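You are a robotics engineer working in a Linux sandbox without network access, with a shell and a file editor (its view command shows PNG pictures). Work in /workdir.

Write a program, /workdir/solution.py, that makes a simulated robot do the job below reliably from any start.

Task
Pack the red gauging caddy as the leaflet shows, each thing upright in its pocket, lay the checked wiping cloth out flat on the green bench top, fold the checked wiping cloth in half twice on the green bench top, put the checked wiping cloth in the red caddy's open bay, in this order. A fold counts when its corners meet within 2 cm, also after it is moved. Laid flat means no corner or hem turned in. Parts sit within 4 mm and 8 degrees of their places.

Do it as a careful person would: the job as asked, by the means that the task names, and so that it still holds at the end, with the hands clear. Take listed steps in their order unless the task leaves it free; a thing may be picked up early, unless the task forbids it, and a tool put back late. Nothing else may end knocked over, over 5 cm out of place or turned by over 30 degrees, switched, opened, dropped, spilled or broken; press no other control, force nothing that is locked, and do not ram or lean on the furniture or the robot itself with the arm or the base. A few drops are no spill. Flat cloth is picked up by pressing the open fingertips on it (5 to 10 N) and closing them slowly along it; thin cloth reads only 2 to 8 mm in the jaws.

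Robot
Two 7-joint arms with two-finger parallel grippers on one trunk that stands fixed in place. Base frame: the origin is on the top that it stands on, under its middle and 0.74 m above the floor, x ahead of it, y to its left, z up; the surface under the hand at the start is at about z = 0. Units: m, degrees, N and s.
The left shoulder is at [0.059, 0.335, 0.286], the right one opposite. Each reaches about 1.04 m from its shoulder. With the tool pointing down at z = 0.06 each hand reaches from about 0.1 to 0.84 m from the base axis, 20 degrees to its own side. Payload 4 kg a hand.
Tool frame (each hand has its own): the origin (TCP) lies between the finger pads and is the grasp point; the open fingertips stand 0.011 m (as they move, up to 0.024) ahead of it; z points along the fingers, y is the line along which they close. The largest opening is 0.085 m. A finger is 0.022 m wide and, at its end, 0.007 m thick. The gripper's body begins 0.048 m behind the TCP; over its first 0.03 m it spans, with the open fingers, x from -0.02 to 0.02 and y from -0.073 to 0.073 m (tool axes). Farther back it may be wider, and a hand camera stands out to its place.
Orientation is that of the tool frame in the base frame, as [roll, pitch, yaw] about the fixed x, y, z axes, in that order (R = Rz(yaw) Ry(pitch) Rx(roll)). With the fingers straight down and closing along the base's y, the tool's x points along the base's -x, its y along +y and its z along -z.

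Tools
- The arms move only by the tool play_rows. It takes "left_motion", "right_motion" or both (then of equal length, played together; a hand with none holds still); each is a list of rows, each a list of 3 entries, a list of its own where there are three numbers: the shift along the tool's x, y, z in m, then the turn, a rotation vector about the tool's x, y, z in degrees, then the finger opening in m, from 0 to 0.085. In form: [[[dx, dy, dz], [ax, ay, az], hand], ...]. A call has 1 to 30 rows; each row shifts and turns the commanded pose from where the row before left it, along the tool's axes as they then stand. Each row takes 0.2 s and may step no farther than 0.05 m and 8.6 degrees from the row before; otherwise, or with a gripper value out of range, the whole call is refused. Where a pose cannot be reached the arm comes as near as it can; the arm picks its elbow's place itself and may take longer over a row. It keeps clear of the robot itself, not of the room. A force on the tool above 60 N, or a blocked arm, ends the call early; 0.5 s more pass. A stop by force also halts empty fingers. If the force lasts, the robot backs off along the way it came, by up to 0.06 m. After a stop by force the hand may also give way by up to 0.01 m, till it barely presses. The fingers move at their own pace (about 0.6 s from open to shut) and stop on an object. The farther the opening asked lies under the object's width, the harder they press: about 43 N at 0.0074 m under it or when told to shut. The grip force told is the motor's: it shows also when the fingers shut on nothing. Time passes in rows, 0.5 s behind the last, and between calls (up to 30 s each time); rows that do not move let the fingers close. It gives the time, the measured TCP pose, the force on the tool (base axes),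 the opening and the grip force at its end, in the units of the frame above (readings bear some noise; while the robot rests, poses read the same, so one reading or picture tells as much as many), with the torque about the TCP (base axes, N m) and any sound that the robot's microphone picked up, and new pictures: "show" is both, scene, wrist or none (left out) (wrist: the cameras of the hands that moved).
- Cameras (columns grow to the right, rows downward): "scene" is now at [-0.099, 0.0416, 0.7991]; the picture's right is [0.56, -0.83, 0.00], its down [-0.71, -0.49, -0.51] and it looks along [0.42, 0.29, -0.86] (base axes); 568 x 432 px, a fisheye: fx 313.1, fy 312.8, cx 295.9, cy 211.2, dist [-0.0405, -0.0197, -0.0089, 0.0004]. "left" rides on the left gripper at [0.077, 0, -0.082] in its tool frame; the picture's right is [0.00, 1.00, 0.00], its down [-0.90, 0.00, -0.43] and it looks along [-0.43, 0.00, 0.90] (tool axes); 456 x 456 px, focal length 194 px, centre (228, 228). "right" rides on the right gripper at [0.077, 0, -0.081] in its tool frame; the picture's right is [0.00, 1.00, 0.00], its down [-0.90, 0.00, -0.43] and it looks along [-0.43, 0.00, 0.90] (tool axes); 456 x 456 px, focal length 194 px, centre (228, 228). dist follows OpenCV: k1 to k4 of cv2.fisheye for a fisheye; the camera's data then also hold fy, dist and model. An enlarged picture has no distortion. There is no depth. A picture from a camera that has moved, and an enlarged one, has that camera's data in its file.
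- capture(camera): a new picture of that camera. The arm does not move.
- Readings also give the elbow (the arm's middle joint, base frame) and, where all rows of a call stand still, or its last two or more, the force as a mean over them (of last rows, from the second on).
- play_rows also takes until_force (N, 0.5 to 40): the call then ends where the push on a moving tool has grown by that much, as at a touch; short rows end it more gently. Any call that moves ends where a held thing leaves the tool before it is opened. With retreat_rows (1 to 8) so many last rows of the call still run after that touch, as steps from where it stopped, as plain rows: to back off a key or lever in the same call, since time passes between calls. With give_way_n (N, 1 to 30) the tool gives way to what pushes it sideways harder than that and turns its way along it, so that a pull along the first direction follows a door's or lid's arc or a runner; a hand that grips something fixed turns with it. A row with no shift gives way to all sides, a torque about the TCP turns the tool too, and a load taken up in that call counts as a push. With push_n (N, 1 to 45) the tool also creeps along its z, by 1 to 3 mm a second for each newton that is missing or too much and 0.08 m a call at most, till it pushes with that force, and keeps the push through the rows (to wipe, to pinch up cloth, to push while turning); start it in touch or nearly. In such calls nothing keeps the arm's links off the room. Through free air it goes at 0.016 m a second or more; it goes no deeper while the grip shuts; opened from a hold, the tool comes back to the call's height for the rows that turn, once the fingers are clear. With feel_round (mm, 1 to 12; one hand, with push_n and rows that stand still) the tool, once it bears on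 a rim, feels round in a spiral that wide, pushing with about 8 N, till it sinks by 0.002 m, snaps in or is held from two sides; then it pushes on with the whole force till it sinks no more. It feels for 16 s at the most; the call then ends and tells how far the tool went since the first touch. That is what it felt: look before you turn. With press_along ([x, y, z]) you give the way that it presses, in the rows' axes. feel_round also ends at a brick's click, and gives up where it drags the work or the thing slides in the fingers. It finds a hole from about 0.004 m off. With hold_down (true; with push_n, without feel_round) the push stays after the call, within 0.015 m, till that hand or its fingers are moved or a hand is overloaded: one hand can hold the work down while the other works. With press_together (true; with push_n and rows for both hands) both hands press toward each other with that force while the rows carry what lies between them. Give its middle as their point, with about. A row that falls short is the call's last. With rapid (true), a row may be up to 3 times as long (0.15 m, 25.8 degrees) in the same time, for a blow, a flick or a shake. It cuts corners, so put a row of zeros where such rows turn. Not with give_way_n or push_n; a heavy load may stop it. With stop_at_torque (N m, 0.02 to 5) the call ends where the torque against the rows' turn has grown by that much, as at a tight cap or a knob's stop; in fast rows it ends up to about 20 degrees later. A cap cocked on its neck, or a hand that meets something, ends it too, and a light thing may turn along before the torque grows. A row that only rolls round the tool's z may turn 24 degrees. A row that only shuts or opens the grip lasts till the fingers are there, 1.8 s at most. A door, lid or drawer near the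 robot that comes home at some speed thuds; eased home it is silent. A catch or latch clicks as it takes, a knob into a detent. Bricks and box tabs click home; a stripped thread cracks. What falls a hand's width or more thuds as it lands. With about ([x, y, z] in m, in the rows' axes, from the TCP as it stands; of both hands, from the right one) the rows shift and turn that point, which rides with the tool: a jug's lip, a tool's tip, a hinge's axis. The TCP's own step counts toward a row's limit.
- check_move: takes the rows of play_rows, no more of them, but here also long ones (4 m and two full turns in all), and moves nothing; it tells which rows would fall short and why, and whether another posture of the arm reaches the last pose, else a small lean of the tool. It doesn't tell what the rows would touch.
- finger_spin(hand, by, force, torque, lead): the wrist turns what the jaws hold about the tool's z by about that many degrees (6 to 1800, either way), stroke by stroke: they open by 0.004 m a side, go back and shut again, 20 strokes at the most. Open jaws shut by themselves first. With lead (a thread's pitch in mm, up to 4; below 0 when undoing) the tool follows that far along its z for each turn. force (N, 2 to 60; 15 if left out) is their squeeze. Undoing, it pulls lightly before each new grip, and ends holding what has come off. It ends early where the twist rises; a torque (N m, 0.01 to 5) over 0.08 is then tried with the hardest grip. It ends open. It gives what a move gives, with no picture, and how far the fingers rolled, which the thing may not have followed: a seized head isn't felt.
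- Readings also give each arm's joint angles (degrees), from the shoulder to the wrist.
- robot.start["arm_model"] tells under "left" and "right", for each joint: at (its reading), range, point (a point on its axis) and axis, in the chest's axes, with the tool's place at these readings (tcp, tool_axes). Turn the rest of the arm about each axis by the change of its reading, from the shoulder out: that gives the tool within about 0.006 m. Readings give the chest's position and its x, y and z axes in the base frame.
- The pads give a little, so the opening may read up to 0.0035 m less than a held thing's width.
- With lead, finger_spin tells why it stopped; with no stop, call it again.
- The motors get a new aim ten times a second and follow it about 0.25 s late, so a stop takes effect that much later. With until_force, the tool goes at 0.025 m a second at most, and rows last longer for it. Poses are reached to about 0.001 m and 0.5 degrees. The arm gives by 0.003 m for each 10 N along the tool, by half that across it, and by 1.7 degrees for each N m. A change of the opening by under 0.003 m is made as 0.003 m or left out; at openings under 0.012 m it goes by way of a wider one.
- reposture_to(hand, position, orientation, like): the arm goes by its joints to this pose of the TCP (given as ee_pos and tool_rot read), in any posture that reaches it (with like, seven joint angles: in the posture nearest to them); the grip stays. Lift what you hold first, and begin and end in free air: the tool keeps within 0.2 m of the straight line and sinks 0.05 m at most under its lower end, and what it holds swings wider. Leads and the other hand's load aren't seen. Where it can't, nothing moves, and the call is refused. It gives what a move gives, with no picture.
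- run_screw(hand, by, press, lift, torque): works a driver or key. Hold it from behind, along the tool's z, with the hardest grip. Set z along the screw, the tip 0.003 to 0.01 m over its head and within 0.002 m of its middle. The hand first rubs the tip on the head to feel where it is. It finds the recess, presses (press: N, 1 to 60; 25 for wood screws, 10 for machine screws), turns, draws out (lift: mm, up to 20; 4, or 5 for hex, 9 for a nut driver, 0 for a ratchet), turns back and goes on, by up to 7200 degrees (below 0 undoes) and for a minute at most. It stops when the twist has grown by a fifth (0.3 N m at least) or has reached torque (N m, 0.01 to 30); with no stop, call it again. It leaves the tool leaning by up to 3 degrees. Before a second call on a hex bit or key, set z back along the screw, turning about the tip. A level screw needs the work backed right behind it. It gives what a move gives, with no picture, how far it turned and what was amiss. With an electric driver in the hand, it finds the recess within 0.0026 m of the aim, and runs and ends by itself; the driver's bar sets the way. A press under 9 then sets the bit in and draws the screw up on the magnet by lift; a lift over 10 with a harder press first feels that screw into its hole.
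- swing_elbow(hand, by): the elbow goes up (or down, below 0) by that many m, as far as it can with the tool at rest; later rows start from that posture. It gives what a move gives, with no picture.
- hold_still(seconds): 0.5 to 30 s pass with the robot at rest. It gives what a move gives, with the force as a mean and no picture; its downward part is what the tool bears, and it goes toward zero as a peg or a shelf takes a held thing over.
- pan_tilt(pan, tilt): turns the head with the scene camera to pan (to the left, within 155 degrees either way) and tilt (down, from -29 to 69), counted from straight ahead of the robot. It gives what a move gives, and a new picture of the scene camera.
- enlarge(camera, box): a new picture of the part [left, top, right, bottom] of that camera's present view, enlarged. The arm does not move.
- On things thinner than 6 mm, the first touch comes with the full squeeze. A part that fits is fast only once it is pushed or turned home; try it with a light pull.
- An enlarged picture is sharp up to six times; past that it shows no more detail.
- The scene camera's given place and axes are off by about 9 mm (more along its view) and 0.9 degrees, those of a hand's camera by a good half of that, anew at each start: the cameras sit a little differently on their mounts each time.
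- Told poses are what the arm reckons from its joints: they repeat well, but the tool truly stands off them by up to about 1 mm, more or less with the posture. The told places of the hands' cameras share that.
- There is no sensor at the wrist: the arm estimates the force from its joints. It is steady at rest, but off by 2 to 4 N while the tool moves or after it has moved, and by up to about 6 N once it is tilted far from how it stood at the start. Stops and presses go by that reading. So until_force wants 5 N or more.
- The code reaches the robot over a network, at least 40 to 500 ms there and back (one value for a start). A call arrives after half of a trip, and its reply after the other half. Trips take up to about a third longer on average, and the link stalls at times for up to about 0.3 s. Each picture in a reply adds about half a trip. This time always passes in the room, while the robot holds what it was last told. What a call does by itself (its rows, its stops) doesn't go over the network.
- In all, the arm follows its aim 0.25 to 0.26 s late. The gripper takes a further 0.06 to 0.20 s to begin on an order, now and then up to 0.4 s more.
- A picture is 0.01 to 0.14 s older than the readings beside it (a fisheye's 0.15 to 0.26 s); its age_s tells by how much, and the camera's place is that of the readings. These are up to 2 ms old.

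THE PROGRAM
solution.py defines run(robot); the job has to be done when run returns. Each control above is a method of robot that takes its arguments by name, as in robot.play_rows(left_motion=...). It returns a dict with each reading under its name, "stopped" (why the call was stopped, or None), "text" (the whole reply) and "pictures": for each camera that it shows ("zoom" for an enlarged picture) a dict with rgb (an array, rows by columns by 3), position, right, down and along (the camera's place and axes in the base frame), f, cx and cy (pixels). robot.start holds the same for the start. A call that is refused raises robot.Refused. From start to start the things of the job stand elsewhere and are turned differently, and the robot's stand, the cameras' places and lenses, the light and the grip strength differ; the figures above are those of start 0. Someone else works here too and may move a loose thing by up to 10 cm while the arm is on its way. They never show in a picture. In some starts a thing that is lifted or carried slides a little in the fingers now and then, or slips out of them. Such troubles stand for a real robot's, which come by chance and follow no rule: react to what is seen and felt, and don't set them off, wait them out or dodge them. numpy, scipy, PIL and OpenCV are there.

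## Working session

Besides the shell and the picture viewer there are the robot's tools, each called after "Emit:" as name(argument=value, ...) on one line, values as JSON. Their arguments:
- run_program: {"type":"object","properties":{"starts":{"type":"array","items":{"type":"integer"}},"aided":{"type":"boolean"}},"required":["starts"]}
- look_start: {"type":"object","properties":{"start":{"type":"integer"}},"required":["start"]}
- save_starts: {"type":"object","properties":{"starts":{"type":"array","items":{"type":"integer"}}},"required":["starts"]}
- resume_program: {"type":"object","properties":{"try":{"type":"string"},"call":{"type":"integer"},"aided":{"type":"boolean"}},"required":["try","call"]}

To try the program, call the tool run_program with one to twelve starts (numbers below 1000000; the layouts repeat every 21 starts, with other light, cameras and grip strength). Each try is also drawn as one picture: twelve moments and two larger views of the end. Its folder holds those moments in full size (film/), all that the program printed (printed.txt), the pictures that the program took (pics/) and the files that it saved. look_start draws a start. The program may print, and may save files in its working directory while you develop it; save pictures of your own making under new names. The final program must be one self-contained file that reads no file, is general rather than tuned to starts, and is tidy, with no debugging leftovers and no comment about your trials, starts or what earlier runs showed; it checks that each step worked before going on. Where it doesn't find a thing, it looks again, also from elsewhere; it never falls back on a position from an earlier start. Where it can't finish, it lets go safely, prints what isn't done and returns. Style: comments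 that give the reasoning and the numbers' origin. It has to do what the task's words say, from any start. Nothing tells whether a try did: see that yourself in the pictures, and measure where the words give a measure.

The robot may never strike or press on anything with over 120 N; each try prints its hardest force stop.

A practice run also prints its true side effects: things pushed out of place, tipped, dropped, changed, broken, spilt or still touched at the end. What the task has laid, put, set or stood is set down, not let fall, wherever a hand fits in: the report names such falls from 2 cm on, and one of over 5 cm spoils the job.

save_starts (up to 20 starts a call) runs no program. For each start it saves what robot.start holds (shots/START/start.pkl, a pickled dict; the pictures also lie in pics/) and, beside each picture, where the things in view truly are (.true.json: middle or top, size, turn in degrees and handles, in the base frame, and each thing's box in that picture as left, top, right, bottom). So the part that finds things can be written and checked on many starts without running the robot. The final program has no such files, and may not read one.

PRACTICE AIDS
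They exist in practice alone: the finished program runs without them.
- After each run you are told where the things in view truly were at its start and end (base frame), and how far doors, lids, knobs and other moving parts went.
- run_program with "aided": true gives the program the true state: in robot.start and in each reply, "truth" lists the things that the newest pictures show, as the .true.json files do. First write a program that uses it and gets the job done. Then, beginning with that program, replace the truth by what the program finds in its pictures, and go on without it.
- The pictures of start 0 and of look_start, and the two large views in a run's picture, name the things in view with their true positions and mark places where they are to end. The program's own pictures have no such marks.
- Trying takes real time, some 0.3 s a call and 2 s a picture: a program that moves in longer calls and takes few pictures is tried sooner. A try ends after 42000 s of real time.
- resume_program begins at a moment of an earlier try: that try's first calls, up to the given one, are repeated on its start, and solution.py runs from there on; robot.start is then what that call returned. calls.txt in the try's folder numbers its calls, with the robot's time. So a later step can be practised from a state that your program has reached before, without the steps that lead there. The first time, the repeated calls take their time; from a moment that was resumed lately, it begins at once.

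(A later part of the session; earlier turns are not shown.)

```bash
cd /workdir; cat lib6.py e13.py
```

```text
EDGE=0.28
class Abort(Exception): pass
def need(ok,why):
    if not ok: log('ABORT',why); raise Abort(why)
SH={'left':BASE['left']+Z*0.286,'right':BASE['right']+Z*0.286}
def wdist(h,p,R): return np.linalg.norm(p-R[:,2]*0.31-SH[h])
def pre(b):
    watch(b); b.Rspy=b.pose('right')[1]
    C=corners(b.last); m,th=square(C,(1,3))
    slide(b,m,flat(C[3]-C[1]),uv(0.80,0.09),np.clip(1.3*(45+12-th),-35,25))
    flapA(b,0.65,0.03,0.006); open_flap(b,0,0.8,0.01,0.5)
    place(b,uv(0.785,0.098),56); need(cloth(b.last)['lies_open']>0.94,'not flat')
    mountain1(b,0.038,42)
def place(b,M,TH):
    for i in range(5):
        C=corners(b.last); m,th=square(C); log('FLAT m',mm(m@BM.T),'th %.0f'%(th-45),'short',mm([L/2**.5-np.linalg.norm(flat(C[k])-m) for k in range(4)]),'z',mm(C[:,2]),cloth(b.last)['lies_open'],cloth(b.last)['top_z'])
        err=TH-th; off=(M-dirn(TH)*0.142)-(m-dirn(th)*0.142)
        if i==4 or abs(off@U)<0.008 and abs(off@V)<0.014 and abs(err)<5: return
        d=unit(M-m); o=d*min(0.05,np.linalg.norm(M-m))
        slide2(b,m+o,np.cross(Z,d),[(M+rotz(o,err),err+np.clip(err*1.2,-12,12))])
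def slide2(b,p,d,legs,w=0.085,F=7,z0=0.03):
    psi=head(p,d,180-legs[-1][1]/2); touch(b,p,ori(psi),w,z0); z=b.pose('left')[0][2]
    b.go('left',[(flat(q)+Z*z,ori(psi+a),w) for q,a in legs],step=0.010,turn=5,push_n=F)
    p,R=b.pose('left'); b.go('left',[(p+Z*0.055,R,w)])
def mountain1(b,w,lean):
    C=corners(b.last); m,th=square(C); e=dirn(th); d=np.cross(Z,e)
    pl,pr=m+e*(L/2-0.014),m-e*(L/2-0.016); RL,RR=ori(th+180,-e*18),ori(th+180,-e*lean)
    s0=0.0
    while wdist('right',at_tip(pr+d*(0.03+s0),RR),RR)>0.708 and s0>-0.03: s0-=0.005
    log('  M1 pr',mm(pr@BM.T),'s0',s0,'wrist %.3f'%wdist('right',at_tip(pr+d*(0.03+s0),RR),RR)); need(s0>-0.03,'reach')
    need(nip(b,'left',pl,RL,w)>0.0012,'left pinch')
    b.go('right',[(at_tip(pr-d*0.05-e*0.04+Z*0.17,RR),RR,w),(at_tip(pr+Z*0.09,RR),RR,w)]); need(nip(b,'right',pr,RR,w)>0.0012,'right pinch')
    def both(path,g=0.0,**k): go2(b,[(at_tip(pl-e*0.001+d*(s+s0*(z>0.05 or s>0))+Z*z,RL),RL,g) for s,z in path],[(at_tip(pr+e*0.001+d*(s+s0*(z>0.05 or s>0))+Z*z,RR),RR,g) for s,z in path],**k)
    both([(-0.01,0.04),(-0.06,0.11),(-0.11,0.155),(-0.135,0.155)]); absl(b,'hang')
    both([(-0.13,0.14),(-0.09,0.12),(-0.04,0.08),(0.01,0.035),(0.03,0.008)],step=0.012)
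    both([(0.03,0.008),(0.03,0.008),(0.03,0.06)],0.03); offs(b,'M1',[(2,1),(3,0)],-d)
    b.go('right',[(at_tip(pr-d*0.02-e*0.05+Z*0.17,RR),RR,0)]); b.go('right',[(uv(0.30,-0.08,0.22),b.Rspy,0)]); b.cam=b.r.capture(camera='right')['pictures']['right']
    C=corners(b.last); need(np.linalg.norm(C[0]-C[3])<0.05 and np.linalg.norm(C[1]-C[2])<0.05,'fold 1')
def turn_strip(b,M,TH):
    for i in range(4):
        C,e,d=strip(b); m=flat(C.mean(0))+d*0.08; err=wrap(TH-az(e)); fix=[0,3] if TH<0 else [1,2]
        if i: m=flat(C[fix].mean(0))+d*0.08+e*L/2*(-1 if TH<0 else 1)
        log('STRIP off',mm((m-M)@BM.T),'err %.0f'%err,'len %.0f'%(np.linalg.norm(C[0]+C[3]-C[1]-C[2])*500)); offs(b,'  ',[(2,1),(3,0)],-d)
        if abs(err)<5 and abs((m-M)@V)<0.004 and abs((m-M)@U)<0.02: return
        need(i<3,'strip not placed')
        if i==0: a=err+np.clip(err,-3,3); slide2(b,m,e,[(M-V*0.05+U*0.025,a),(M,a)])
        else: slide2(b,m,e,[(M,err+np.clip(err*0.5,-4,4))])
        spy(b,M,60)
def faces(b,t,e,down=10,w=0.06,pics=True):
    R=ori(head(t,e,180),-e*(90-down)); c=t-R[:,2]*0.024; s=c-e*0.035; need(wdist('left',s,R)<0.715,'face reach')
    p=b.pose('left')[0]
    b.go('left',[(flat(p)*0.3+flat(s)*0.7+Z*0.10,R,w),(s+Z*0.05,R,w),(s,R,w),(s-Z*0.004,R,w)]); b.go('left',[(c-Z*0.004,R,w)],step=0.02)
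    if pics: spy(b,t,25)
    b.go('left',[(c-Z*0.002,R,0.04),(c,R,0.02)]+[(c,R,0)]*4)
    log('  faces %.1f'%(b.last['left_grip_width']*1000),'F',b.last['left_ft_force']); need(0.001<b.last['left_grip_width']<0.015,'faces')
    return split(R)[0]
RISE=[[(.004,.018,40),(.016,.035,70),(.038,.052,95),(.07,.078,105),(.10,.103,108)],
      [(.005,.016,45),(.020,.030,85),(.045,.045,115),(.08,.072,122),(.108,.10,120)],
      [(.002,.018,45),(.010,.038,80),(.028,.060,100),(.055,.087,105),(.09,.112,108)]]
def fold2(b,k,h=0.92,p1=120,aim=0.0,a=0.083):
    C,e,d=strip(b); fix=[0,3]
    if e@V>0: e=-e; fix=[1,2]
    far=flat(C[fix].mean(0))+d*a; t=far+e*(EDGE+0.005-far@V)/(e@V)+Z*0.002
    g=L-np.linalg.norm(flat(t-far)); log('  held length %.0f'%(g*1000)); absl(b,'strip')
    psi=faces(b,t,e); absl(b,'held')
    C=corners(b.last); q=flat(C[fix].mean(0))+d*a-e*(g-aim); r=np.linalg.norm(flat(q-t))/2; n=unit(flat(q-t))
    def at(x,z,p): R=ori(psi,e*(p-90)); return (flat(t)+n*x+Z*z-R[:,2]*0.024,R,0)
    P=RISE[k]; b.go('left',[at(*x) for x in P[:3]],step=0.015); spy(b,t+e*0.06+Z*0.04,45)
    b.go('left',[at(*x) for x in P[3:]]+[at(r,h*r+0.004,P[-1][2])],step=0.015); spy(b,t+e*0.12+Z*0.06,50); absl(b,'apex')
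    b.go('left',[at(r+r*np.sin(x),h*r*np.cos(x)+0.004+0.014*np.sin(x),P[-1][2]+(p1-P[-1][2])*x/1.571) for x in np.radians([15,30,45,60,75,90])],step=0.015); spread(b,'end'); spy(b,q-e*0.04,40)
    draw(b); spread(b,'F2'); absl(b,'F2'); spy(b,q-e*0.05,40)
    return e,d
def draw(b,w=0.038,back=0.045):
    p,R=b.pose('left'); b.go('left',[(p,R,w),(p,R,w),(p,R,w),(p-R[:,2]*back,R,w),(p-R[:,2]*back+Z*0.04,R,w)],step=0.015)
def stow4(b,e,d,kind,k,path,over=0.032):
    """kind 0: by the second spine, 1: by the long hems, 2: by the short hems"""
    C=corners(b.last); need(np.linalg.norm(C[:,None]-C[None],axis=2).max()<0.07,'fold 2'); m=flat(C.mean(0))+d*0.080-e*0.078
    out=[-e,-d,e][kind]; turn=wrap(az(V)-az(out)); a=turn+np.clip(turn,-3,3); u0=0.74
    M=uv(u0,EDGE+over-0.08); slide2(b,m,d if kind!=1 else e,[(uv(u0,0.15),a),(M,a)],z0=0.05); spread(b,'slid'); absl(b,'slid'); spy(b,M,45)
    if kind: log('  over %.0f'%((corners(b.last).mean(0)@V-EDGE)*1000))
    t=uv(u0,EDGE+0.005,0.004); psi=faces(b,t,-V,w=0.065); spread(b,'held')
    def at(p,psi,lean): R=ori(psi,lean); return (p-R[:,2]*0.024,R,0)
    b.go('left',[at(flat(t)-V*x+Z*z,psi,V*(90-min(p,[90,80][k]))) for x,z,p in RISE[2]+[(0.125,0.15,90),(0.135,0.19,90)]],step=0.015); spread(b,'hang'); spy(b,uv(u0,.15,.12),50)
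    v=0.146; psi=135; g=over-0.005; ue=0.535-g; H=0.16-g
    b.go('left',[at(uv(.62,v,.195),psi,U*5),at(uv(.50,v,.195),psi,U*15),at(uv(.395,v,.185),psi,U*22)],step=0.025); spread(b,'over'); absl(b,'over')
    P=[[(.39,H+.01),(.398,H-.012),(.43,H-.04),(.47,.05),(ue,.016)],
       [(.39,H+.01),(.395,H-.005),(.42,H-.02),(.465,.08),(ue-.008,.05),(ue,.016)]][path]
    b.go('left',[at(uv(u,v,z),psi,U*(22-8*i/(len(P)-1))) for i,(u,z) in enumerate(P)],step=0.012); spread(b,'down'); log('F',b.last['left_ft_force'])
    p,R=b.pose('left'); q=p+Z*0.004-U*0.006; b.go('left',[(p,R,0.025),(q,R,0.04),(q,R,0.04),(q+Z*0.03,R,0.04),(q+Z*0.08,R,0.04)],step=0.012)
    spread(b,'BAY'); absl(b,'BAY'); log('outline',[mm(np.array(c)@BM.T) for c in cloth(b.last)['corners']])
    top(b,'bay',uv(0.50,0.146),0.22)
def plough(b,k,kind,h):
    C=corners(b.last); T=sq(*square(C,(1,3))); (e,n),(e1,n1),d=hems(C,k,T); D=np.linalg.norm(flat(T[k]-C[k])); bi=unit(e+n)
    p=[flat(C[k])+bi*0.02+d*max(0,D/2-0.065),flat(C[k])-d*0.015,flat(C[k])+bi*0.012][kind]; q=T[k]+d*0.012
    w=0.0; R=ori(head(p,d,180)); z=h+tip(w)+0.0
    b.go('left',[(p+Z*0.07,R,w),(p+Z*z,R,w)]); b.go('left',[((p+q)/2+Z*z,R,w)],step=0.015); spy(b,(p+q)/2,35)
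    b.go('left',[(q+Z*z,R,w),(q+Z*0.07,R,w)],step=0.015); spy(b,(p+q)/2,45)
    C1=corners(b.last); T=sq(*square(C1,(1,3))); err=np.linalg.norm(flat(C1[k]-T[k]))
    log('STROKE',kind,h,'D %.0f -> err %.0f z %.0f open %.2f moved %.0f'%(D*1000,err*1000,C1[k,2]*1000,cloth(b.last)['lies_open'],np.linalg.norm(C1[3]-C[3])*1000)); return err
def tow(b,k,by):
    C=corners(b.last); m,th=square(C); o=unit(flat(C[k])-m); p=flat(C[k])-o*0.05
    slide2(b,p,np.cross(Z,o),[(p+o*by,0)],w=0.04); C=corners(b.last); log('TOW',k,'d13 %.0f d02 %.0f'%(np.linalg.norm(C[1]-C[3])*1000,np.linalg.norm(C[0]-C[2])*1000),cloth(b.last)['lies_open'])
def place(b,P):
    for i in range(5):
        C=corners(b.last); m,th=square(C); log('FLAT m',mm(m@BM.T),'th %.0f'%(th-45),'short',mm([L/2**.5-np.linalg.norm(flat(C[k])-m) for k in range(4)]),'z',mm(C[:,2]),cloth(b.last)['lies_open'],cloth(b.last)['top_z'])
        err=np.clip(th,45+3,45+20)-th; off=P-(m-dirn(th+err)*0.142)
        if i==4 or abs(off@U)<0.008 and abs(off@V)<0.014 and 43<th<70: return
        d=unit(off); o=d*0.07
        slide2(b,m+o,np.cross(Z,d),[(m+off+rotz(o,err),err*1.6)])
def pre(b,kind,h,towing):
    watch(b); b.Rspy=b.pose('right')[1]; top(b,'start')
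    C=corners(b.last); m,th=square(C,(1,3)); err=45+20-th
    slide2(b,m,flat(C[3]-C[1]),[(uv(0.80,0.095),err+np.clip(err*0.4,-6,6))]); log('TURNED %.0f -> %.0f'%(th-45,square(corners(b.last),(1,3))[1]-45)); top(b,'slid')
    flapA(b,0.65,0.03,0.006)
    for i in range(2):
        if plough(b,0,kind,h)<0.025: break
    else: open_flap(b,0,0.8,0.01,0.5)
    top(b,'open')
    if towing or cloth(b.last)['lies_open']<0.95: tow(b,1,0.025)
    place(b,uv(0.645,0.072)); need(cloth(b.last)['lies_open']>0.9,'not flat')
    mountain1(b,0.038)
def mountain1(b,w):
    C=corners(b.last); m,th=square(C); e=dirn(th); d=np.cross(Z,e)
    pl,pr=m+e*(L/2-0.014),m-e*(L/2-0.016); span=L-0.032
    def hands(p,th,z,lean):
        e=dirn(th); RL,RR=ori(th+180,-e*18),ori(th+180,-e*lean); return (at_tip(p+e*span+Z*z,RL),RL),(at_tip(p+Z*z,RR),RR)
    lean=next(a for a in range(38,60) if wdist('right',*hands(pr,th,0,a)[1])<0.703)
    (_,RL),(_,RR)=hands(pr,th,0,lean); log('  M1 pr',mm(pr@BM.T),'lean',lean); need(lean<49,'reach')
    need(nip(b,'left',pl,RL,w)>0.0012,'left pinch')
    b.go('right',[(at_tip(pr-d*0.05-e*0.04+Z*0.16,RR),RR,w),(at_tip(pr-e*0.01+Z*0.08,RR),RR,w)]); need(nip(b,'right',pr,RR,w)>0.0012,'right pinch')
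    p1=uv(0.64,0.066); th1=55; d1=dirn(th1+90)
    def both(path,g=0.0,**k):
        W=[hands(pr+(p1-pr)*f+d1*s,th+(th1-th)*f,z,lean+(42-lean)*f) for s,z,f in path]; go2(b,[(*x[0],g) for x in W],[(*x[1],g) for x in W],**k)
    both([(-0.01,0.04,0),(-0.06,0.11,.5),(-0.11,0.155,1),(-0.135,0.155,1)]); absl(b,'hang')
    both([(-0.13,0.14,1),(-0.09,0.12,1),(-0.04,0.08,1),(0.01,0.035,1),(0.03,0.008,1)],step=0.012)
    both([(0.03,0.008,1),(0.03,0.008,1),(0.03,0.06,1)],0.03); offs(b,'M1',[(2,1),(3,0)],-d1)
    RR=b.pose('right')[1]; b.go('right',[(at_tip(p1-d1*0.02-e*0.05+Z*0.17,RR),RR,0)]); b.go('right',[(uv(0.30,-0.08,0.22),b.Rspy,0)]); b.cam=b.r.capture(camera='right')['pictures']['right']
    C=corners(b.last); need(np.linalg.norm(C[0]-C[3])<0.05 and np.linalg.norm(C[1]-C[2])<0.05,'fold 1')
def fold2(b,k,a,twist,h=0.92,p1=120,aim=-0.005,side=0.006):
    C,e,d=strip(b); e=-e; fix=[1,2]
    far=flat(C[fix].mean(0))+d*a; t=far+e*(EDGE+0.005-far@V)/(e@V)+Z*0.002
    g=L-np.linalg.norm(flat(t-far)); log('  held length %.0f'%(g*1000)); absl(b,'strip')
    psi=faces(b,t,e,15); absl(b,'held')
    C=corners(b.last); q=flat(C[fix].mean(0))+d*(a-side)-e*(g-aim); r=np.linalg.norm(flat(q-t))/2; n=unit(flat(q-t))
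    sg=np.sign(np.cross(d,e)[2])
    def at(x,z,p):
        f=np.clip(min(x/0.03,(2*r-x)/0.08),0,1); R=ori(psi,e*(p-90)); R=Rot.from_rotvec(-R[:,2]*sg*twist*f,degrees=True).as_matrix()@R
        return (flat(t)+n*x+Z*z-R[:,2]*0.024,R,0)
    P=RISE[k]; b.go('left',[at(*x) for x in P]+[at(r,h*r+0.004,P[-1][2])],step=0.015); spy(b,t+e*0.12+Z*0.06,50); absl(b,'apex')
    W=[at(r+r*np.sin(x),h*r*np.cos(x)+0.004+0.014*np.sin(x),P[-1][2]+(p1-P[-1][2])*x/1.571) for x in np.radians([15,30,45,60,75,90])]
    b.go('left',W[:4],step=0.015); spy(b,q-e*0.04+Z*0.03,40); b.go('left',W[4:],step=0.015); spread(b,'end')
    draw(b); spread(b,'F2'); absl(b,'F2'); spy(b,q-e*0.05,40)
    return e,d
def run(robot):
    global L
    L=0.316
    b=Bot(robot); v=ticket(12,'e13'); a=[0.055,0.067][v%2]; k=[1,0][(v//2)%2]; twist=[0,15,25][v//4]; kind=v%3; h=[0.0035,0.0055][(v//3)%2]; towing=v%4<2
    log('VAR a',a,'rise',k,'twist',twist,'stroke',kind,h,'tow',towing)
    try:
        pre(b,kind,h,towing); top(b,'strip')
        turn_strip(b,uv(0.735,EDGE+0.034-0.158),135); top(b,'edge')
        e,d=fold2(b,k,a,twist); top(b,'f2'); stow4(b,e,d,1,0,0)
    except Abort: top(b,'abort')
```

```bash
cd /workdir; cat lib2.py lib3.py lib4.py lib5.py; cat lg.sh mm.py mk.py
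```

```text
DAT=open('data.jsonl','w')
def watch(b):
    p=uv(0.30,-0.08,0.22); d=unit(flat(uv(0.77,0.1)-p)); R=ori(az(d)+180,-d*58)
    b.go('right',[(b.pose('right')[0]*[1,1,0]+Z*0.36,None,0),(np.array([0.28,0.0,0.36]),None,0)])
    b.last=b.r.reposture_to(hand='right',position=p.tolist(),orientation=Rot.from_matrix(R).as_euler('xyz',degrees=True).tolist())
    b.cam=b.r.capture(camera='right')['pictures']['right']
def top(b,tag,c=None,z=0.27):
    c=flat(np.array(cloth(b.last)['centre'])) if c is None else c
    psi=az(c-BASE['left'])+180; p=c+dirn(psi)*0.035+Z*z
    b.go('left',[(b.pose('left')[0]*[1,1,0]+Z*0.12,None,None),(p,ori(psi),0.085)])
    r=b.r.enlarge(camera='left',box=[78,0,378,300]); pic=r['pictures']['zoom']
    import cv2; name='top_%03d_%s.png'%(b.last['t'],tag); cv2.imwrite(name,pic['rgb'][:,:,::-1])
    print(json.dumps(dict(file=name,cloth=cloth(b.last),cam={k:np.array(x).tolist() for k,x in pic.items() if k!='rgb'})),file=DAT,flush=True)
def iron(b,p,d,w1=0.07,n=5):
    """p: where the trailing pad pins"""
    w0=0.012; R=ori(head(p,d,rel('left',p,split(b.pose('left')[1])[0]))); z=touch(b,p+d*w0/2,R,w0)
    way=[(flat(p)+d*w/2+Z*(z+tip(w)),R,float(w)) for w in np.linspace(w0,w1,9)[1:]]
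    b.go('left',way+way[-1:],push_n=n); b.go('left',[(way[-1][0]+Z*0.04,R,w1)]); say(b,'ironed')
def open_flap(b,k,hf,over_,od):
    for a,c2,w in[(12,14,32),(12,12,30),(14,16,36),(10,16,32)]:
        C=corners(b.last); T=sq(*square(C,(1,3))); (e,n),(e1,n1),d=hems(C,k,T)
        p=flat(C[k])+e*a/1000+n*c2/1000; turn=wrap(az(e1)-az(e))
        psi,g=grab(b,p,n,w/1000,turn); C1=corners(b.last)
        b.go('left',[(p+Z*0.07+d*0.012,ori(psi),0)],step=0.02); C2=corners(b.last); spy(b,p+Z*0.02,25)
        mv=np.linalg.norm(C2[3]-C1[3]); ok=C2[k,2]>0.02 and mv<0.008 and g<0.006
        log('TRY',k,(a,c2,w),'z %.0f mv %.0f turn %.0f'%(C2[k,2]*1000,mv*1000,turn),ok)
        if ok:
            o=unit(unit(-n1)*(1-od)-e1*od); q=T[k]+e1*a/1000+n1*(c2+w/2)/1000+o*over_
            swing(b,p,q,hf*np.linalg.norm(T[k]-p)/2,psi,turn,zend=0.008,first=3); say(b,'end'); spy(b,uv(.77,.1),60)
            release(b,0,-n1); say(b,'let go'); iron(b,q+n1*0.04,-n1)
            C=corners(b.last); log('FLAP',k,'err',mm((C[k]-T[k])@BM.T),'open',cloth(b.last)['lies_open']); top(b,'flap%d'%k); return
        b.go('left',[(p+Z*0.03,None,0),(p+Z*0.03,None,0.04),(p+Z*0.06,None,0.04)],step=0.02)
def fold1(b,a1,s1,h1,a2,h2,both):
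    C=corners(b.last); m,th=square(C); T=sq(m,th); d=unit(T[1]-T[2]); e=unit(T[3]-T[2])
    p=flat(C[2])+e*0.013+d*0.014; psi,g=grab(b,p,d,0.034)
    q=T[1]+e*(0.013-s1)-d*a1; swing(b,p,q,h1,psi,0); say(b,'end'); release(b,0,d); say(b,'let go'); offs(b,'F1a',[(2,1)],d); top(b,'f1a')
    C=corners(b.last); e0=unit(flat(C[2]-C[3])); n=np.cross(Z,e0)*np.sign(np.cross(Z,e0)@d); turn=wrap(az(-e)-az(e0))
    p=flat(C[3])+e0*0.013+n*0.014; psi,g=grab(b,p,n,0.034,turn)
    c0=flat(C[0])+d*0.004*(C[0,2]>0.006)
    q=c0-e*0.010-d*a2; swing(b,p,q,h2,psi,turn); say(b,'end'); release(b,0,d); offs(b,'F1b',[(2,1),(3,0)],d)
    iron(b,q-d*0.04,d); offs(b,'F1i',[(2,1),(3,0)],d); C=corners(b.last)
    if C[2,2]>0.014: iron(b,flat(C[2])+e*0.013-d*0.04,d); offs(b,'F1j',[(2,1),(3,0)],d)
    top(b,'f1'); spy(b,uv(.77,.15),50)
    if both:
        for s in(0.03,0.155,0.28):
            C=corners(b.last); t=flat(C[1])+e*s-d*0.148; touch(b,t,ori(head(t,e,180)),0.04,0.04); b.go('left',[(t+Z*0.07,None,None)])
        offs(b,'F1c',[(2,1),(3,0)],d); top(b,'f1c'); spy(b,uv(.77,.15),50)
def fold2(b,a,ins,w,h,aim):
    """near edge (1,2) onto the far one (0,3)"""
    C=corners(b.last); d=-unit(flat(C[1]+C[2]-C[0]-C[3])); e=-np.cross(Z,d)
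    c=flat(C[1]+C[2])/2; p=c+e*a+d*ins; psi,g=grab(b,p,d,w)
    q=flat(C[0]+C[3])/2+e*a-d*aim; swing(b,p,q,h,psi,0,zend=0.012); say(b,'end'); spy(b,uv(.85,.15),40)
    release(b,0,d); offs(b,'F2',[(3,0),(2,0),(1,0)],d); spy(b,uv(.85,.15),40)
    iron(b,q-d*0.045,d,0.08); offs(b,'F2i',[(3,0),(2,0),(1,0)],d); top(b,'f2'); spy(b,uv(.85,.15),40)
    return d,e
def near_lean(t,z):
    r=flat(t-BASE['left']); n=np.linalg.norm(r)
    for a in range(0,40):
        if np.hypot(n+0.31*np.sin(np.radians(a)),z+0.31*np.cos(np.radians(a))-0.286)>0.258 and n+0.31*np.sin(np.radians(a))>0.17: break
    return r/n*a
def stow(b,d,e,kind,ins,w):
    C=corners(b.last); p=flat(C.mean(0))+e*0.08-d*(0.162-ins)
    psi=az(-V)+wrap(az(d)-45); R=ori(psi); z=touch(b,p,R,w,0.045); spy(b,p,40)
    ws=list(np.arange(w-0.009,0.011,-0.009))+[0]
    r=b.last=b.r.play_rows(left_motion=[[[0,0,0],[0,0,0],w]]*2+[[[0,0,0],[0,0,0],float(x)] for x in ws],push_n=6); b.g['left']=0
    log('  spine grab touch %.1f -> %.1f'%(z*1000,r['left_grip_width']*1000)); offs(b,'SP',[(3,0),(2,0),(1,0)],d)
    def at(u,z,v=0.146):
        t=uv(u,v); R=ori(-45,near_lean(t,z+0.024)); return (t+Z*z-R[:,2]*0.024,R,0)
    u0=p@U; h=[0.07,0.11,0.20,0.20][kind]
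    if kind<2: way=[at(u0-0.05,h*0.8),at(0.62,h),at(0.56,h)]
    else: way=[at(u0+0.02,0.07),at(u0+0.07,0.14),at(u0+0.09,h),at(0.62,h)]
    b.go('left',way,step=0.015); offs(b,'lift',[(3,0),(2,0),(1,0)],U); spy(b,uv(0.62,0.146,0.08),70)
    way=[[at(0.48,h),at(0.43,0.05),at(0.392,0.016)],[at(0.47,h),at(0.42,0.06),at(0.392,0.016)],
         [at(0.52,h),at(0.52,0.155),at(0.50,0.115),at(0.45,0.065),at(0.392,0.016)],
         [at(0.39,h),at(0.39,0.155),at(0.41,0.115),at(0.46,0.065),at(0.518,0.016)]][kind]
    b.go('left',way[:-2],step=0.015); b.r.capture(camera='right'); b.go('left',way[-2:],step=0.012); offs(b,'down',[(3,0),(2,0),(1,0)],U)
    t,R,_=way[-1]; b.go('left',[(t,R,0.03),(t,R,0.03),(t-R[:,2]*0.08,R,0.03)],step=0.015); say(b,'in bay'); offs(b,'BAY',[(3,0),(2,0),(1,0)],U)
    top(b,'bay',uv(0.50,0.146),0.22)
def go2(b,wl,wr,step=0.02,**k):
    P={h:b.pose(h) for h in('left','right')}; out={'left':[],'right':[]}
    for a,c in zip(wl,wr):
        W={'left':a,'right':c}
        n=max(1,*[int(np.ceil(max(np.linalg.norm(W[h][0]-P[h][0])/step,Rot.from_matrix(P[h][1].T@W[h][1]).magnitude()/np.radians(8)))) for h in W])
        for h in W:
            (p,R),(q,Q,g)=P[h],W[h]; rv=Rot.from_matrix(R.T@Q).as_rotvec()/n; b.g[h]=g
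            for i in range(n): out[h].append([(R.T@(q-p)/n).tolist(),np.degrees(rv).tolist(),float(g)]); R=R@Rot.from_rotvec(rv).as_matrix()
            P[h]=(q,Q)
    for i in range(0,len(out['left']),30):
        b.last=b.r.play_rows(left_motion=out['left'][i:i+30],right_motion=out['right'][i:i+30],**k)
        if b.last['stopped']: log('STOP2',b.last['stopped']); break
    for h in P:
        e=b.pose(h)[0]-P[h][0]
        if np.linalg.norm(e)>0.006: log(h,'SHORT2',mm(e@BM.T),b.last[h+'_joint angles'])
def at_tip(t,R,w=0.0):
    """TCP that puts the lowest edge of the fingertips at height t[2]"""
    return t-R[:,2]*tip(w)+Z*0.011*abs(R[2,0])
def nip(b,h,p,R,w,force=6,z0=0.04):
    p=flat(p); b.go(h,[(at_tip(p+Z*z0,R,w),R,w),(at_tip(p+Z*0.009,R,w),R,w)]); f0=b.last[h+'_ft_force'][2]
    b.go(h,[(at_tip(p-Z*0.006,R,w),R,w)],until_force=5.0); q=b.pose(h)[0]; z=q[2]-at_tip(p,R,w)[2]; f1=b.last[h+'_ft_force'][2]
    ws=list(np.arange(w-0.009,0.011,-0.009))+[0]
    r=b.last=b.r.play_rows(**{h+'_motion':[[[0,0,0],[0,0,0],w]]*2+[[[0,0,0],[0,0,0],float(x)] for x in ws]},push_n=force,press_along=(R.T@-Z).tolist()); b.g[h]=0
    log('  nip',h,'w %.0f touch %.1f F %.1f %.1f %.1f moved %s -> %.1f'%(w*1000,z*1000,f0,f1,r[h+'_ft_force'][2],mm((b.pose(h)[0]-q)@BM.T),r[h+'_grip_width']*1000),r['stopped'] or '')
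    return r[h+'_grip_width']
def flapA(b,hf,over_,slack):
    k=2
    for a,c2,w in[(12,14,32),(12,12,30),(14,16,36),(10,16,32)]:
        C=corners(b.last); T=sq(*square(C,(1,3))); (e,n),(e1,n1),d=hems(C,k,T)
        p=flat(C[k])+e*a/1000+n*c2/1000; turn=wrap(az(e1)-az(e))
        psi,g=grab(b,p,n,w/1000,turn); C1=corners(b.last)
        b.go('left',[(p+Z*0.06+d*0.012+e*0.005,ori(psi),0)],step=0.02); C2=corners(b.last)
        mv=np.linalg.norm(C2[3]-C1[3]); ok=C2[k,2]>0.015 and mv<0.008 and g<0.0045
        log('TRY',k,(a,c2,w),'g %.1f z %.0f mv %.0f'%(g*1000,C2[k,2]*1000,mv*1000),ok)
        if ok:
            q=T[k]+e1*(a/1000+slack)+n1*(c2+w/2)/1000-n1*over_
            swing(b,p,q,hf*np.linalg.norm(T[k]-p)/2,psi,turn,zend=0.008,first=2); release(b,0,-n1); iron(b,q+n1*0.04,-n1)
            C=corners(b.last); log('FLAP',k,'err',mm((C[k]-T[k])@BM.T),'open',cloth(b.last)['lies_open']); top(b,'flap2'); break
        b.go('left',[(p+Z*0.03,None,0),(p+Z*0.03,None,0.04),(p+Z*0.06,None,0.04)],step=0.02)
    for s in(0.05,0.15,0.25):
        if cloth(b.last)['lies_open']>0.85: return
        C=corners(b.last); e=unit(flat(C[2]-C[1])); o=np.cross(e,Z); iron(b,flat(C[1])+e*s-o*0.028,o,0.08); log('PLOUGH',s,cloth(b.last)['lies_open']); top(b,'plough')
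def place(b,M,TH):
    for i in range(4):
        C=corners(b.last); m,th=square(C); log('FLAT m',mm(m@BM.T),'th %.0f'%(th-45),'short',mm([L/2**.5-np.linalg.norm(flat(C[k])-m) for k in range(4)]),'z',mm(C[:,2]),cloth(b.last)['lies_open'],cloth(b.last)['top_z'])
        if i==3 or np.linalg.norm(M-m)<0.012 and abs(th-TH)<5: return
        d=unit(M-m); o=d*min(0.06,np.linalg.norm(M-m))
        slide(b,m+o,np.cross(Z,d),M+rotz(o,TH-th),np.clip(TH-th,-25,25))
def mountain1(b,w,lean,kind):
    C=corners(b.last); m,th=square(C); e=dirn(th); d=np.cross(Z,e)
    pl,pr=m+e*(L/2-0.014),m-e*(L/2-0.016); RL,RR=ori(th+180),ori(th+180,-e*lean)
    nip(b,'left',pl,RL,w)
    b.go('right',[(at_tip(pr-d*0.05+Z*0.18,RR),RR,w),(at_tip(pr+Z*0.12,RR),RR,w)]); nip(b,'right',pr,RR,w); say(b,'nipped')
    log('elbows',b.last['left_elbow'],b.last['right_elbow'])
    def both(path,g=0.0,**k): go2(b,[(at_tip(pl-e*0.001+d*s+Z*z,RL),RL,g) for s,z in path],[(at_tip(pr+e*0.001+d*s+Z*z,RR),RR,g) for s,z in path],**k)
    both([(-0.01,0.04),(-0.06,0.11),(-0.11,0.155),(-0.135,0.155)]); say(b,'hang'); b.r.capture(camera='scene'); b.r.capture(camera='left')
    both([[(-0.13,0.14),(-0.09,0.12),(-0.04,0.08),(0.01,0.035),(0.03,0.008)],[(-0.125,0.135),(-0.06,0.105),(0.0,0.05),(0.04,0.008)]][kind],step=0.012); offs(b,'M1 down',[(2,1),(3,0)],-d)
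    s=[0.03,0.04][kind]; both([(s,0.008),(s,0.008),(s,0.06)],0.03); offs(b,'M1',[(2,1),(3,0)],-d)
    b.go('right',[(at_tip(pr-d*0.02+Z*0.18,RR),RR,0)]); b.go('right',[(uv(0.30,-0.08,0.22),b.Rspy,0)]); b.cam=b.r.capture(camera='right')['pictures']['right']
    top(b,'m1'); spy(b,m,60)
def mountain2(b,w,a,kind):
    C=corners(b.last); e=unit(flat(C[0]+C[3]-C[1]-C[2])); d=np.cross(Z,e)
    p=flat(C.mean(0))+d*a; R=ori(az(e)-90); nip(b,'left',p,R,w); spy(b,p,50)
    R1=ori(-45); v=0.146-0.08+a
    b.go('left',[(p+Z*0.10,R,0),(p+Z*0.18,R,0),(uv(0.81,v,0.18),R1,0)],step=0.015); offs(b,'M2 hang',[(3,0),(2,0),(1,0)],U); spy(b,uv(0.81,v,0.1),55)
    path=[[(0.805,0.14),(0.765,0.12),(0.715,0.08),(0.665,0.035),(0.64,0.01)],[(0.80,0.135),(0.735,0.105),(0.675,0.05),(0.63,0.01)]][kind]
    way=[(uv(u,v,z+0.024),R1,0) for u,z in path]; b.go('left',way,step=0.012); offs(b,'M2 down',[(3,0),(2,0),(1,0)],U)
    release(b,0,U); offs(b,'M2',[(3,0),(2,0),(1,0)],U); spy(b,uv(0.7,0.146),45); top(b,'m2')
    return uv(path[-1][0],0.146)
def stow2(b,p,w):
    R=ori(-45); nip(b,'left',p,R,w,z0=0.05)
    def at(u,z,v=0.146):
        t=uv(u,v); R=ori(-45,near_lean(t,z+0.024)); return (t+Z*z-R[:,2]*0.024,R,0)
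    b.go('left',[at(p@U-0.01,0.055),at(0.58,0.075),at(0.54,0.075)],step=0.012); spy(b,uv(0.6,0.146,0.05),70)
    way=[at(0.48,0.07),at(0.43,0.05),at(0.392,0.016)]; b.go('left',way,step=0.012)
    t,R,_=way[-1]; b.go('left',[(t,R,0.03),(t,R,0.03),(t-R[:,2]*0.08,R,0.03)],step=0.015); say(b,'in bay'); offs(b,'BAY',[(3,0),(2,0),(1,0)],U)
    top(b,'bay',uv(0.50,0.146),0.22)
import os
def ticket(n,tag):
    try:
        for i in range(100):
            try: os.mkdir('/tmp/ticket_%s_%d'%(tag,i)); return i%n
            except FileExistsError: pass
    except Exception as e: log('ticket',e)
    return int.from_bytes(os.urandom(2),'big')%n
P4=[(3,0),(2,0),(1,0)]
def spread(b,tag):
    C=corners(b.last); D=np.linalg.norm(C[:,None]-C[None],axis=2); Q=(C-[C[0,0],C[0,1],0])@BM.T
    log('%-6s max %.0f | %s | open %.2f top %.0f'%(tag,D.max()*1000,' '.join(mm(Q[k]) for k in(0,3,2,1)),cloth(b.last)['lies_open'],cloth(b.last)['top_z']*1000))
def strip(b):
    C=corners(b.last); e=unit(flat(C[0]+C[3]-C[1]-C[2])); return C,e,np.cross(Z,e)
def valley2(b,a,ins,w,h,aim,F=8):
    C,e,d=strip(b); p=flat(C[1]+C[2])/2+d*a+e*ins; psi=az(e)-90; nip(b,'left',p,ori(psi),w,F)
    q=flat(C[0]+C[3])/2+d*a-e*aim; swing(b,p,q,h,psi,0,zend=0.012); spread(b,'end'); spy(b,q,40)
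    release(b,0,e); spread(b,'let go'); iron(b,q-e*0.045,e,0.08); spread(b,'F2'); spy(b,q-e*0.03,40); top(b,'f2')
    C=corners(b.last); return flat(C[0]+C[3])/2+d*0.08-e*0.162,e
def mount2(b,pre,a,w,F,v=0.146):
    C,e,d=strip(b); R=ori(az(e)-90); m=flat(C.mean(0))
    for s in pre:
        nip(b,'left',m+d*s,R,w,F); b.go('left',[(b.pose('left')[0]+Z*0.002,R,w),(m+d*s+Z*0.06,R,w)]); spy(b,m,45)
    p=m+d*a; nip(b,'left',p,R,w,F); spy(b,p,45); R1=ori(-45); v+=a-0.08
    b.go('left',[(p+Z*0.10,R,0),(p+Z*0.18,R,0),(uv(0.86,v,0.18),R1,0)],step=0.015); spread(b,'hang'); spy(b,uv(0.86,v,0.1),50)
    path=[(0.845,0.135),(0.80,0.125),(0.745,0.095),(0.69,0.05),(0.65,0.01)]
    b.go('left',[(uv(u,v,z+0.024),R1,0) for u,z in path],step=0.02)
    release(b,0,U); spread(b,'F2'); spy(b,uv(0.72,0.146),45); top(b,'f2')
    return uv(0.65-0.015,0.146),U
def stow3(b,s,e,w,ins,press,h=0.075):
    """s: middle of the spine's outer side"""
    R=ori(az(e)-90); p=s+e*ins
    if press: nip(b,'left',p,R,w,z0=0.05)
    else:
        t=at_tip(p+Z*0.008,R,w); b.go('left',[(t+Z*0.05,R,w),(t,R,w)],step=0.02); b.go('left',[(at_tip(p+Z*0.008,R,x),R,float(x)) for x in list(np.arange(w-0.009,0.011,-0.009))+[0,0]])
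        log('  soft',b.last['left_grip_width'])
    spread(b,'held'); spy(b,p,40)
    def at(u,z,v=0.146):
        t=uv(u,v); R=ori(-45,near_lean(t,z+0.024)); return (t+Z*z-R[:,2]*0.024,R,0)
    b.go('left',[at(p@U-0.02,0.03,p@V),at(0.61,h)] if p@U>0.70 else [at(p@U-0.01,0.055)],step=0.012); spread(b,'lifted')
    b.go('left',[at(0.58,h),at(0.52,h)],step=0.012); spread(b,'wall'); spy(b,uv(0.6,0.146,0.05),70)
    way=[at(0.48,h),at(0.43,0.05),at(0.392,0.016)]; b.go('left',way,step=0.012)
    t,R,_=way[-1]; b.go('left',[(t,R,0.03),(t,R,0.03),(t-R[:,2]*0.08,R,0.03)],step=0.015); spread(b,'BAY')
    top(b,'bay',uv(0.50,0.146),0.22)
def absl(b,tag):
    C=corners(b.last)@BM.T; log('%-6s abs'%tag,' '.join(mm(C[k]) for k in(0,3,2,1)))
def nip(b,h,p,R,w,force=6,z0=0.04,end=0.0):
    p=flat(p); b.go(h,[(at_tip(p+Z*z0,R,w),R,w),(at_tip(p+Z*0.009,R,w),R,w)])
    b.go(h,[(at_tip(p-Z*0.006,R,w),R,w)],until_force=5.0); q=b.pose(h)[0]; z=q[2]-at_tip(p,R,w)[2]
    ws=list(np.arange(w-0.009,max(0.011,end+0.003),-0.009))+[end]
    r=b.last=b.r.play_rows(**{h+'_motion':[[[0,0,0],[0,0,0],w]]*2+[[[0,0,0],[0,0,0],float(x)] for x in ws]},push_n=force,press_along=(R.T@-Z).tolist()); b.g[h]=end
    log('  nip',h,'w %.0f touch %.1f -> %.1f'%(w*1000,z*1000,r[h+'_grip_width']*1000),r['stopped'] or '')
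    return r[h+'_grip_width']
def mountain1(b,w,lean,drift):
    C=corners(b.last); m,th=square(C); e=dirn(th); d=np.cross(Z,e)
    pl,pr=m+e*(L/2-0.014),m-e*(L/2-0.016); RL,RR=ori(th+180),ori(th+180,-e*lean)
    nip(b,'left',pl,RL,w)
    b.go('right',[(at_tip(pr-d*0.05-e*0.02+Z*0.17,RR),RR,w),(at_tip(pr+Z*0.09,RR),RR,w)]); nip(b,'right',pr,RR,w)
    def both(path,g=0.0,**k): go2(b,[(at_tip(pl-e*0.001+d*s+Z*z+e*t,RL),RL,g) for s,z,t in path],[(at_tip(pr+e*0.001+d*s+Z*z+e*t,RR),RR,g) for s,z,t in path],**k)
    t0=-max(drift,0)
    both([(-0.01,0.04,0),(-0.06,0.11,t0/2),(-0.11,0.155,t0),(-0.135,0.155,t0)]); absl(b,'hang')
    both([(s,z,t0+drift*min(1,(s+0.135)/0.11)) for s,z in[(-0.13,0.14),(-0.09,0.12),(-0.04,0.08),(0.01,0.035),(0.03,0.008)]],step=0.012)
    t=t0+drift; both([(0.03,0.008,t),(0.03,0.008,t),(0.03,0.06,t)],0.03); offs(b,'M1 drift %.0f'%(drift*1000),[(2,1),(3,0)],-d)
    b.go('right',[(at_tip(pr-d*0.02-e*0.03+Z*0.17,RR),RR,0)]); b.go('right',[(uv(0.30,-0.08,0.22),b.Rspy,0)]); b.cam=b.r.capture(camera='right')['pictures']['right']
    top(b,'m1')
def valley2(b,a,ins,w,F,h):
    C,e,d=strip(b); absl(b,'strip'); p=flat(C[1]+C[2])/2+d*a+e*ins; psi=az(e)-90; nip(b,'left',p,ori(psi),w,F); absl(b,'nipped'); spy(b,p,30)
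    C=corners(b.last); q=flat(C[0]+C[3])/2+d*a-e*(ins+w/2+0.008); log('  q',mm(q@BM.T))
    swing(b,p,q,h,psi,0,zend=0.012); absl(b,'end'); spy(b,q,40)
    release(b,0,e); spread(b,'let go'); spy(b,q,40); iron(b,q-e*0.02,e,0.08); spread(b,'F2'); absl(b,'F2'); spy(b,q-e*0.03,40); top(b,'f2')
    C=corners(b.last); m=flat(C[0]+C[3])/2+d*0.08-e*0.08; M=uv(0.70,0.146)
    slide(b,m,d,M,wrap(45-az(e))*1.3); spread(b,'slid'); absl(b,'slid')
    return M-U*0.082,U
def mount2(b,a,w,F,end=0.0,v=0.146):
    C,e,d=strip(b); R=ori(az(e)-90); m=flat(C.mean(0))
    p=m+d*a; nip(b,'left',p,R,w,F,end=end); spy(b,p,45); R1=ori(-45); v+=a-0.08
    b.go('left',[(p+Z*0.10,R,end),(p+Z*0.19,R,end),(uv(0.86,v,0.19),R1,end)],step=0.015); spread(b,'hang'); spy(b,uv(0.86,v,0.1),50)
    path=[(0.845,0.14),(0.80,0.125),(0.745,0.095),(0.69,0.05),(0.64,0.01)]
    b.go('left',[(uv(u,v,z+0.024),R1,end) for u,z in path],step=0.02)
    release(b,0,U); spread(b,'F2'); absl(b,'F2'); spy(b,uv(0.72,0.146),45); top(b,'f2')
    return uv(0.64-0.017,0.146),U
PATHS=[[(0,.24),(.03,.20),(.09,.17),(.17,.11),(.25,.05),(.30,.012)],
       [(0,.24),(.01,.20),(.05,.16),(.12,.09),(.20,.025),(.22,.012),(.30,.012)],
       [(0,.24),(.02,.2),(.06,.15),(.12,.08),(.27,.07),(.30,.012)]]
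def tipat(t,R): return (at_tip(t,R),R,0)
def lay(b,p0,dv,R,k,tag,side=0.0):
    c=np.cross(Z,dv)
    b.go('left',[tipat(p0+dv*s+c*side*s+Z*z,R) for s,z in PATHS[k]],step=0.02); spread(b,tag+' P%d'%k)
    return p0+(dv+c*side)*PATHS[k][-1][0]
def rehang(b,q,p0,R):
    b.go('left',[tipat(q+(p0-q)*0.25+Z*0.12,R),tipat(q+(p0-q)*0.6+Z*0.22,R),tipat(p0+Z*0.26,R),tipat(p0+Z*0.25,R)],step=0.03); spread(b,'hang')
def cone(b,a,w,tau,ks):
    C,e,d=strip(b); R=ori(az(e)-90); p=flat(C.mean(0))+d*a; nip(b,'left',p,R,w,8); spy(b,p,45)
    p0=uv(0.80,-0.05); R1=ori(az(-U),-U*tau)
    b.go('left',[tipat(p+Z*0.08-d*0.01,R),tipat(p+Z*0.17-d*0.04,ori(az(e)-90,-d*tau*0.6)),tipat(p+Z*0.26-d*0.07,ori(az(e)-90,-d*tau)),tipat(p0+Z*0.26,R1),tipat(p0+Z*0.25,R1)],step=0.025)
    spread(b,'hang'); spy(b,p0+Z*0.13,60)
    q=lay(b,p0,V,R1,ks[0],'L1'); spy(b,q-V*0.1,50); rehang(b,q,p0,R1)
    q=lay(b,p0,V,R1,ks[1],'L2')
    t=b.pose('left')[0]; b.go('left',[(t,R1,0.03),(t,R1,0.03),(t-R1[:,2]*0.07,R1,0.03)],step=0.02); spread(b,'F2'); top(b,'f2'); spy(b,q-V*0.1,50)
    return q,p0
def cone2(b,q,p0,off,w,k):
    R=ori(az(-U)); nip(b,'left',q+V*off,R,w,6,z0=0.05); spy(b,q,35); spread(b,'held'); rehang(b,q,p0,R); spy(b,p0+Z*0.13,60)
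    q=lay(b,p0,V,R,k,'L3'); spy(b,q-V*0.1,50); rehang(b,q,p0,R)
    Y=unit(U+V); R=ori(180); c=uv(0.455,0.146)
    b.go('left',[tipat(uv(0.6,0.1,0.30),ori(200)),tipat(c-Y*0.11+Z*0.30,R)],step=0.03); spread(b,'over')
    b.go('left',[tipat(c+Y*s+Z*z,R) for s,z in[(-.11,.24),(-.09,.205),(-.03,.16),(.04,.09),(.085,.04),(.098,.016)]],step=0.015); spread(b,'down')
    t=b.pose('left')[0]; b.go('left',[(t,R,0.025),(t,R,0.025),(t+Z*0.07,R,0.025)],step=0.02); spread(b,'BAY'); top(b,'bay',uv(0.50,0.146),0.22)
# lg.sh batch pattern starts...
b=$1; p=$2; shift 2
for s in "$@"; do echo "== $s"; grep -E "$p" runs/${b}_start$s/log.txt | sed 's/t=[0-9]* real=[0-9]* //' | cut -c1-110; done
import sys,cv2,numpy as np,glob
# usage: mm.py out cols size files...
out,cols,size=sys.argv[1],int(sys.argv[2]),int(sys.argv[3])
ims=[]
for f in sys.argv[4:]:
    im=cv2.imread(f); s=size/max(im.shape[:2])
    im=cv2.resize(im,None,fx=s,fy=s,interpolation=cv2.INTER_AREA if s<1 else cv2.INTER_CUBIC)
    c=np.zeros((size,size,3),np.uint8); c[:im.shape[0],:im.shape[1]]=im[:size,:size]
    cv2.putText(c,f.split('/')[-1][:-4],(4,14),0,0.45,(0,255,255),1)
    ims.append(c)
while len(ims)%cols: ims.append(ims[0]*0)
cv2.imwrite(out,np.vstack([np.hstack(ims[i:i+cols]) for i in range(0,len(ims),cols)]))
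# mk.py exp.py -> solution.py = lib0..5 + exp
import sys
open('solution.py','w').write(''.join(open(f'lib{i}.py').read() for i in range(7))+open(sys.argv[1]).read())
```

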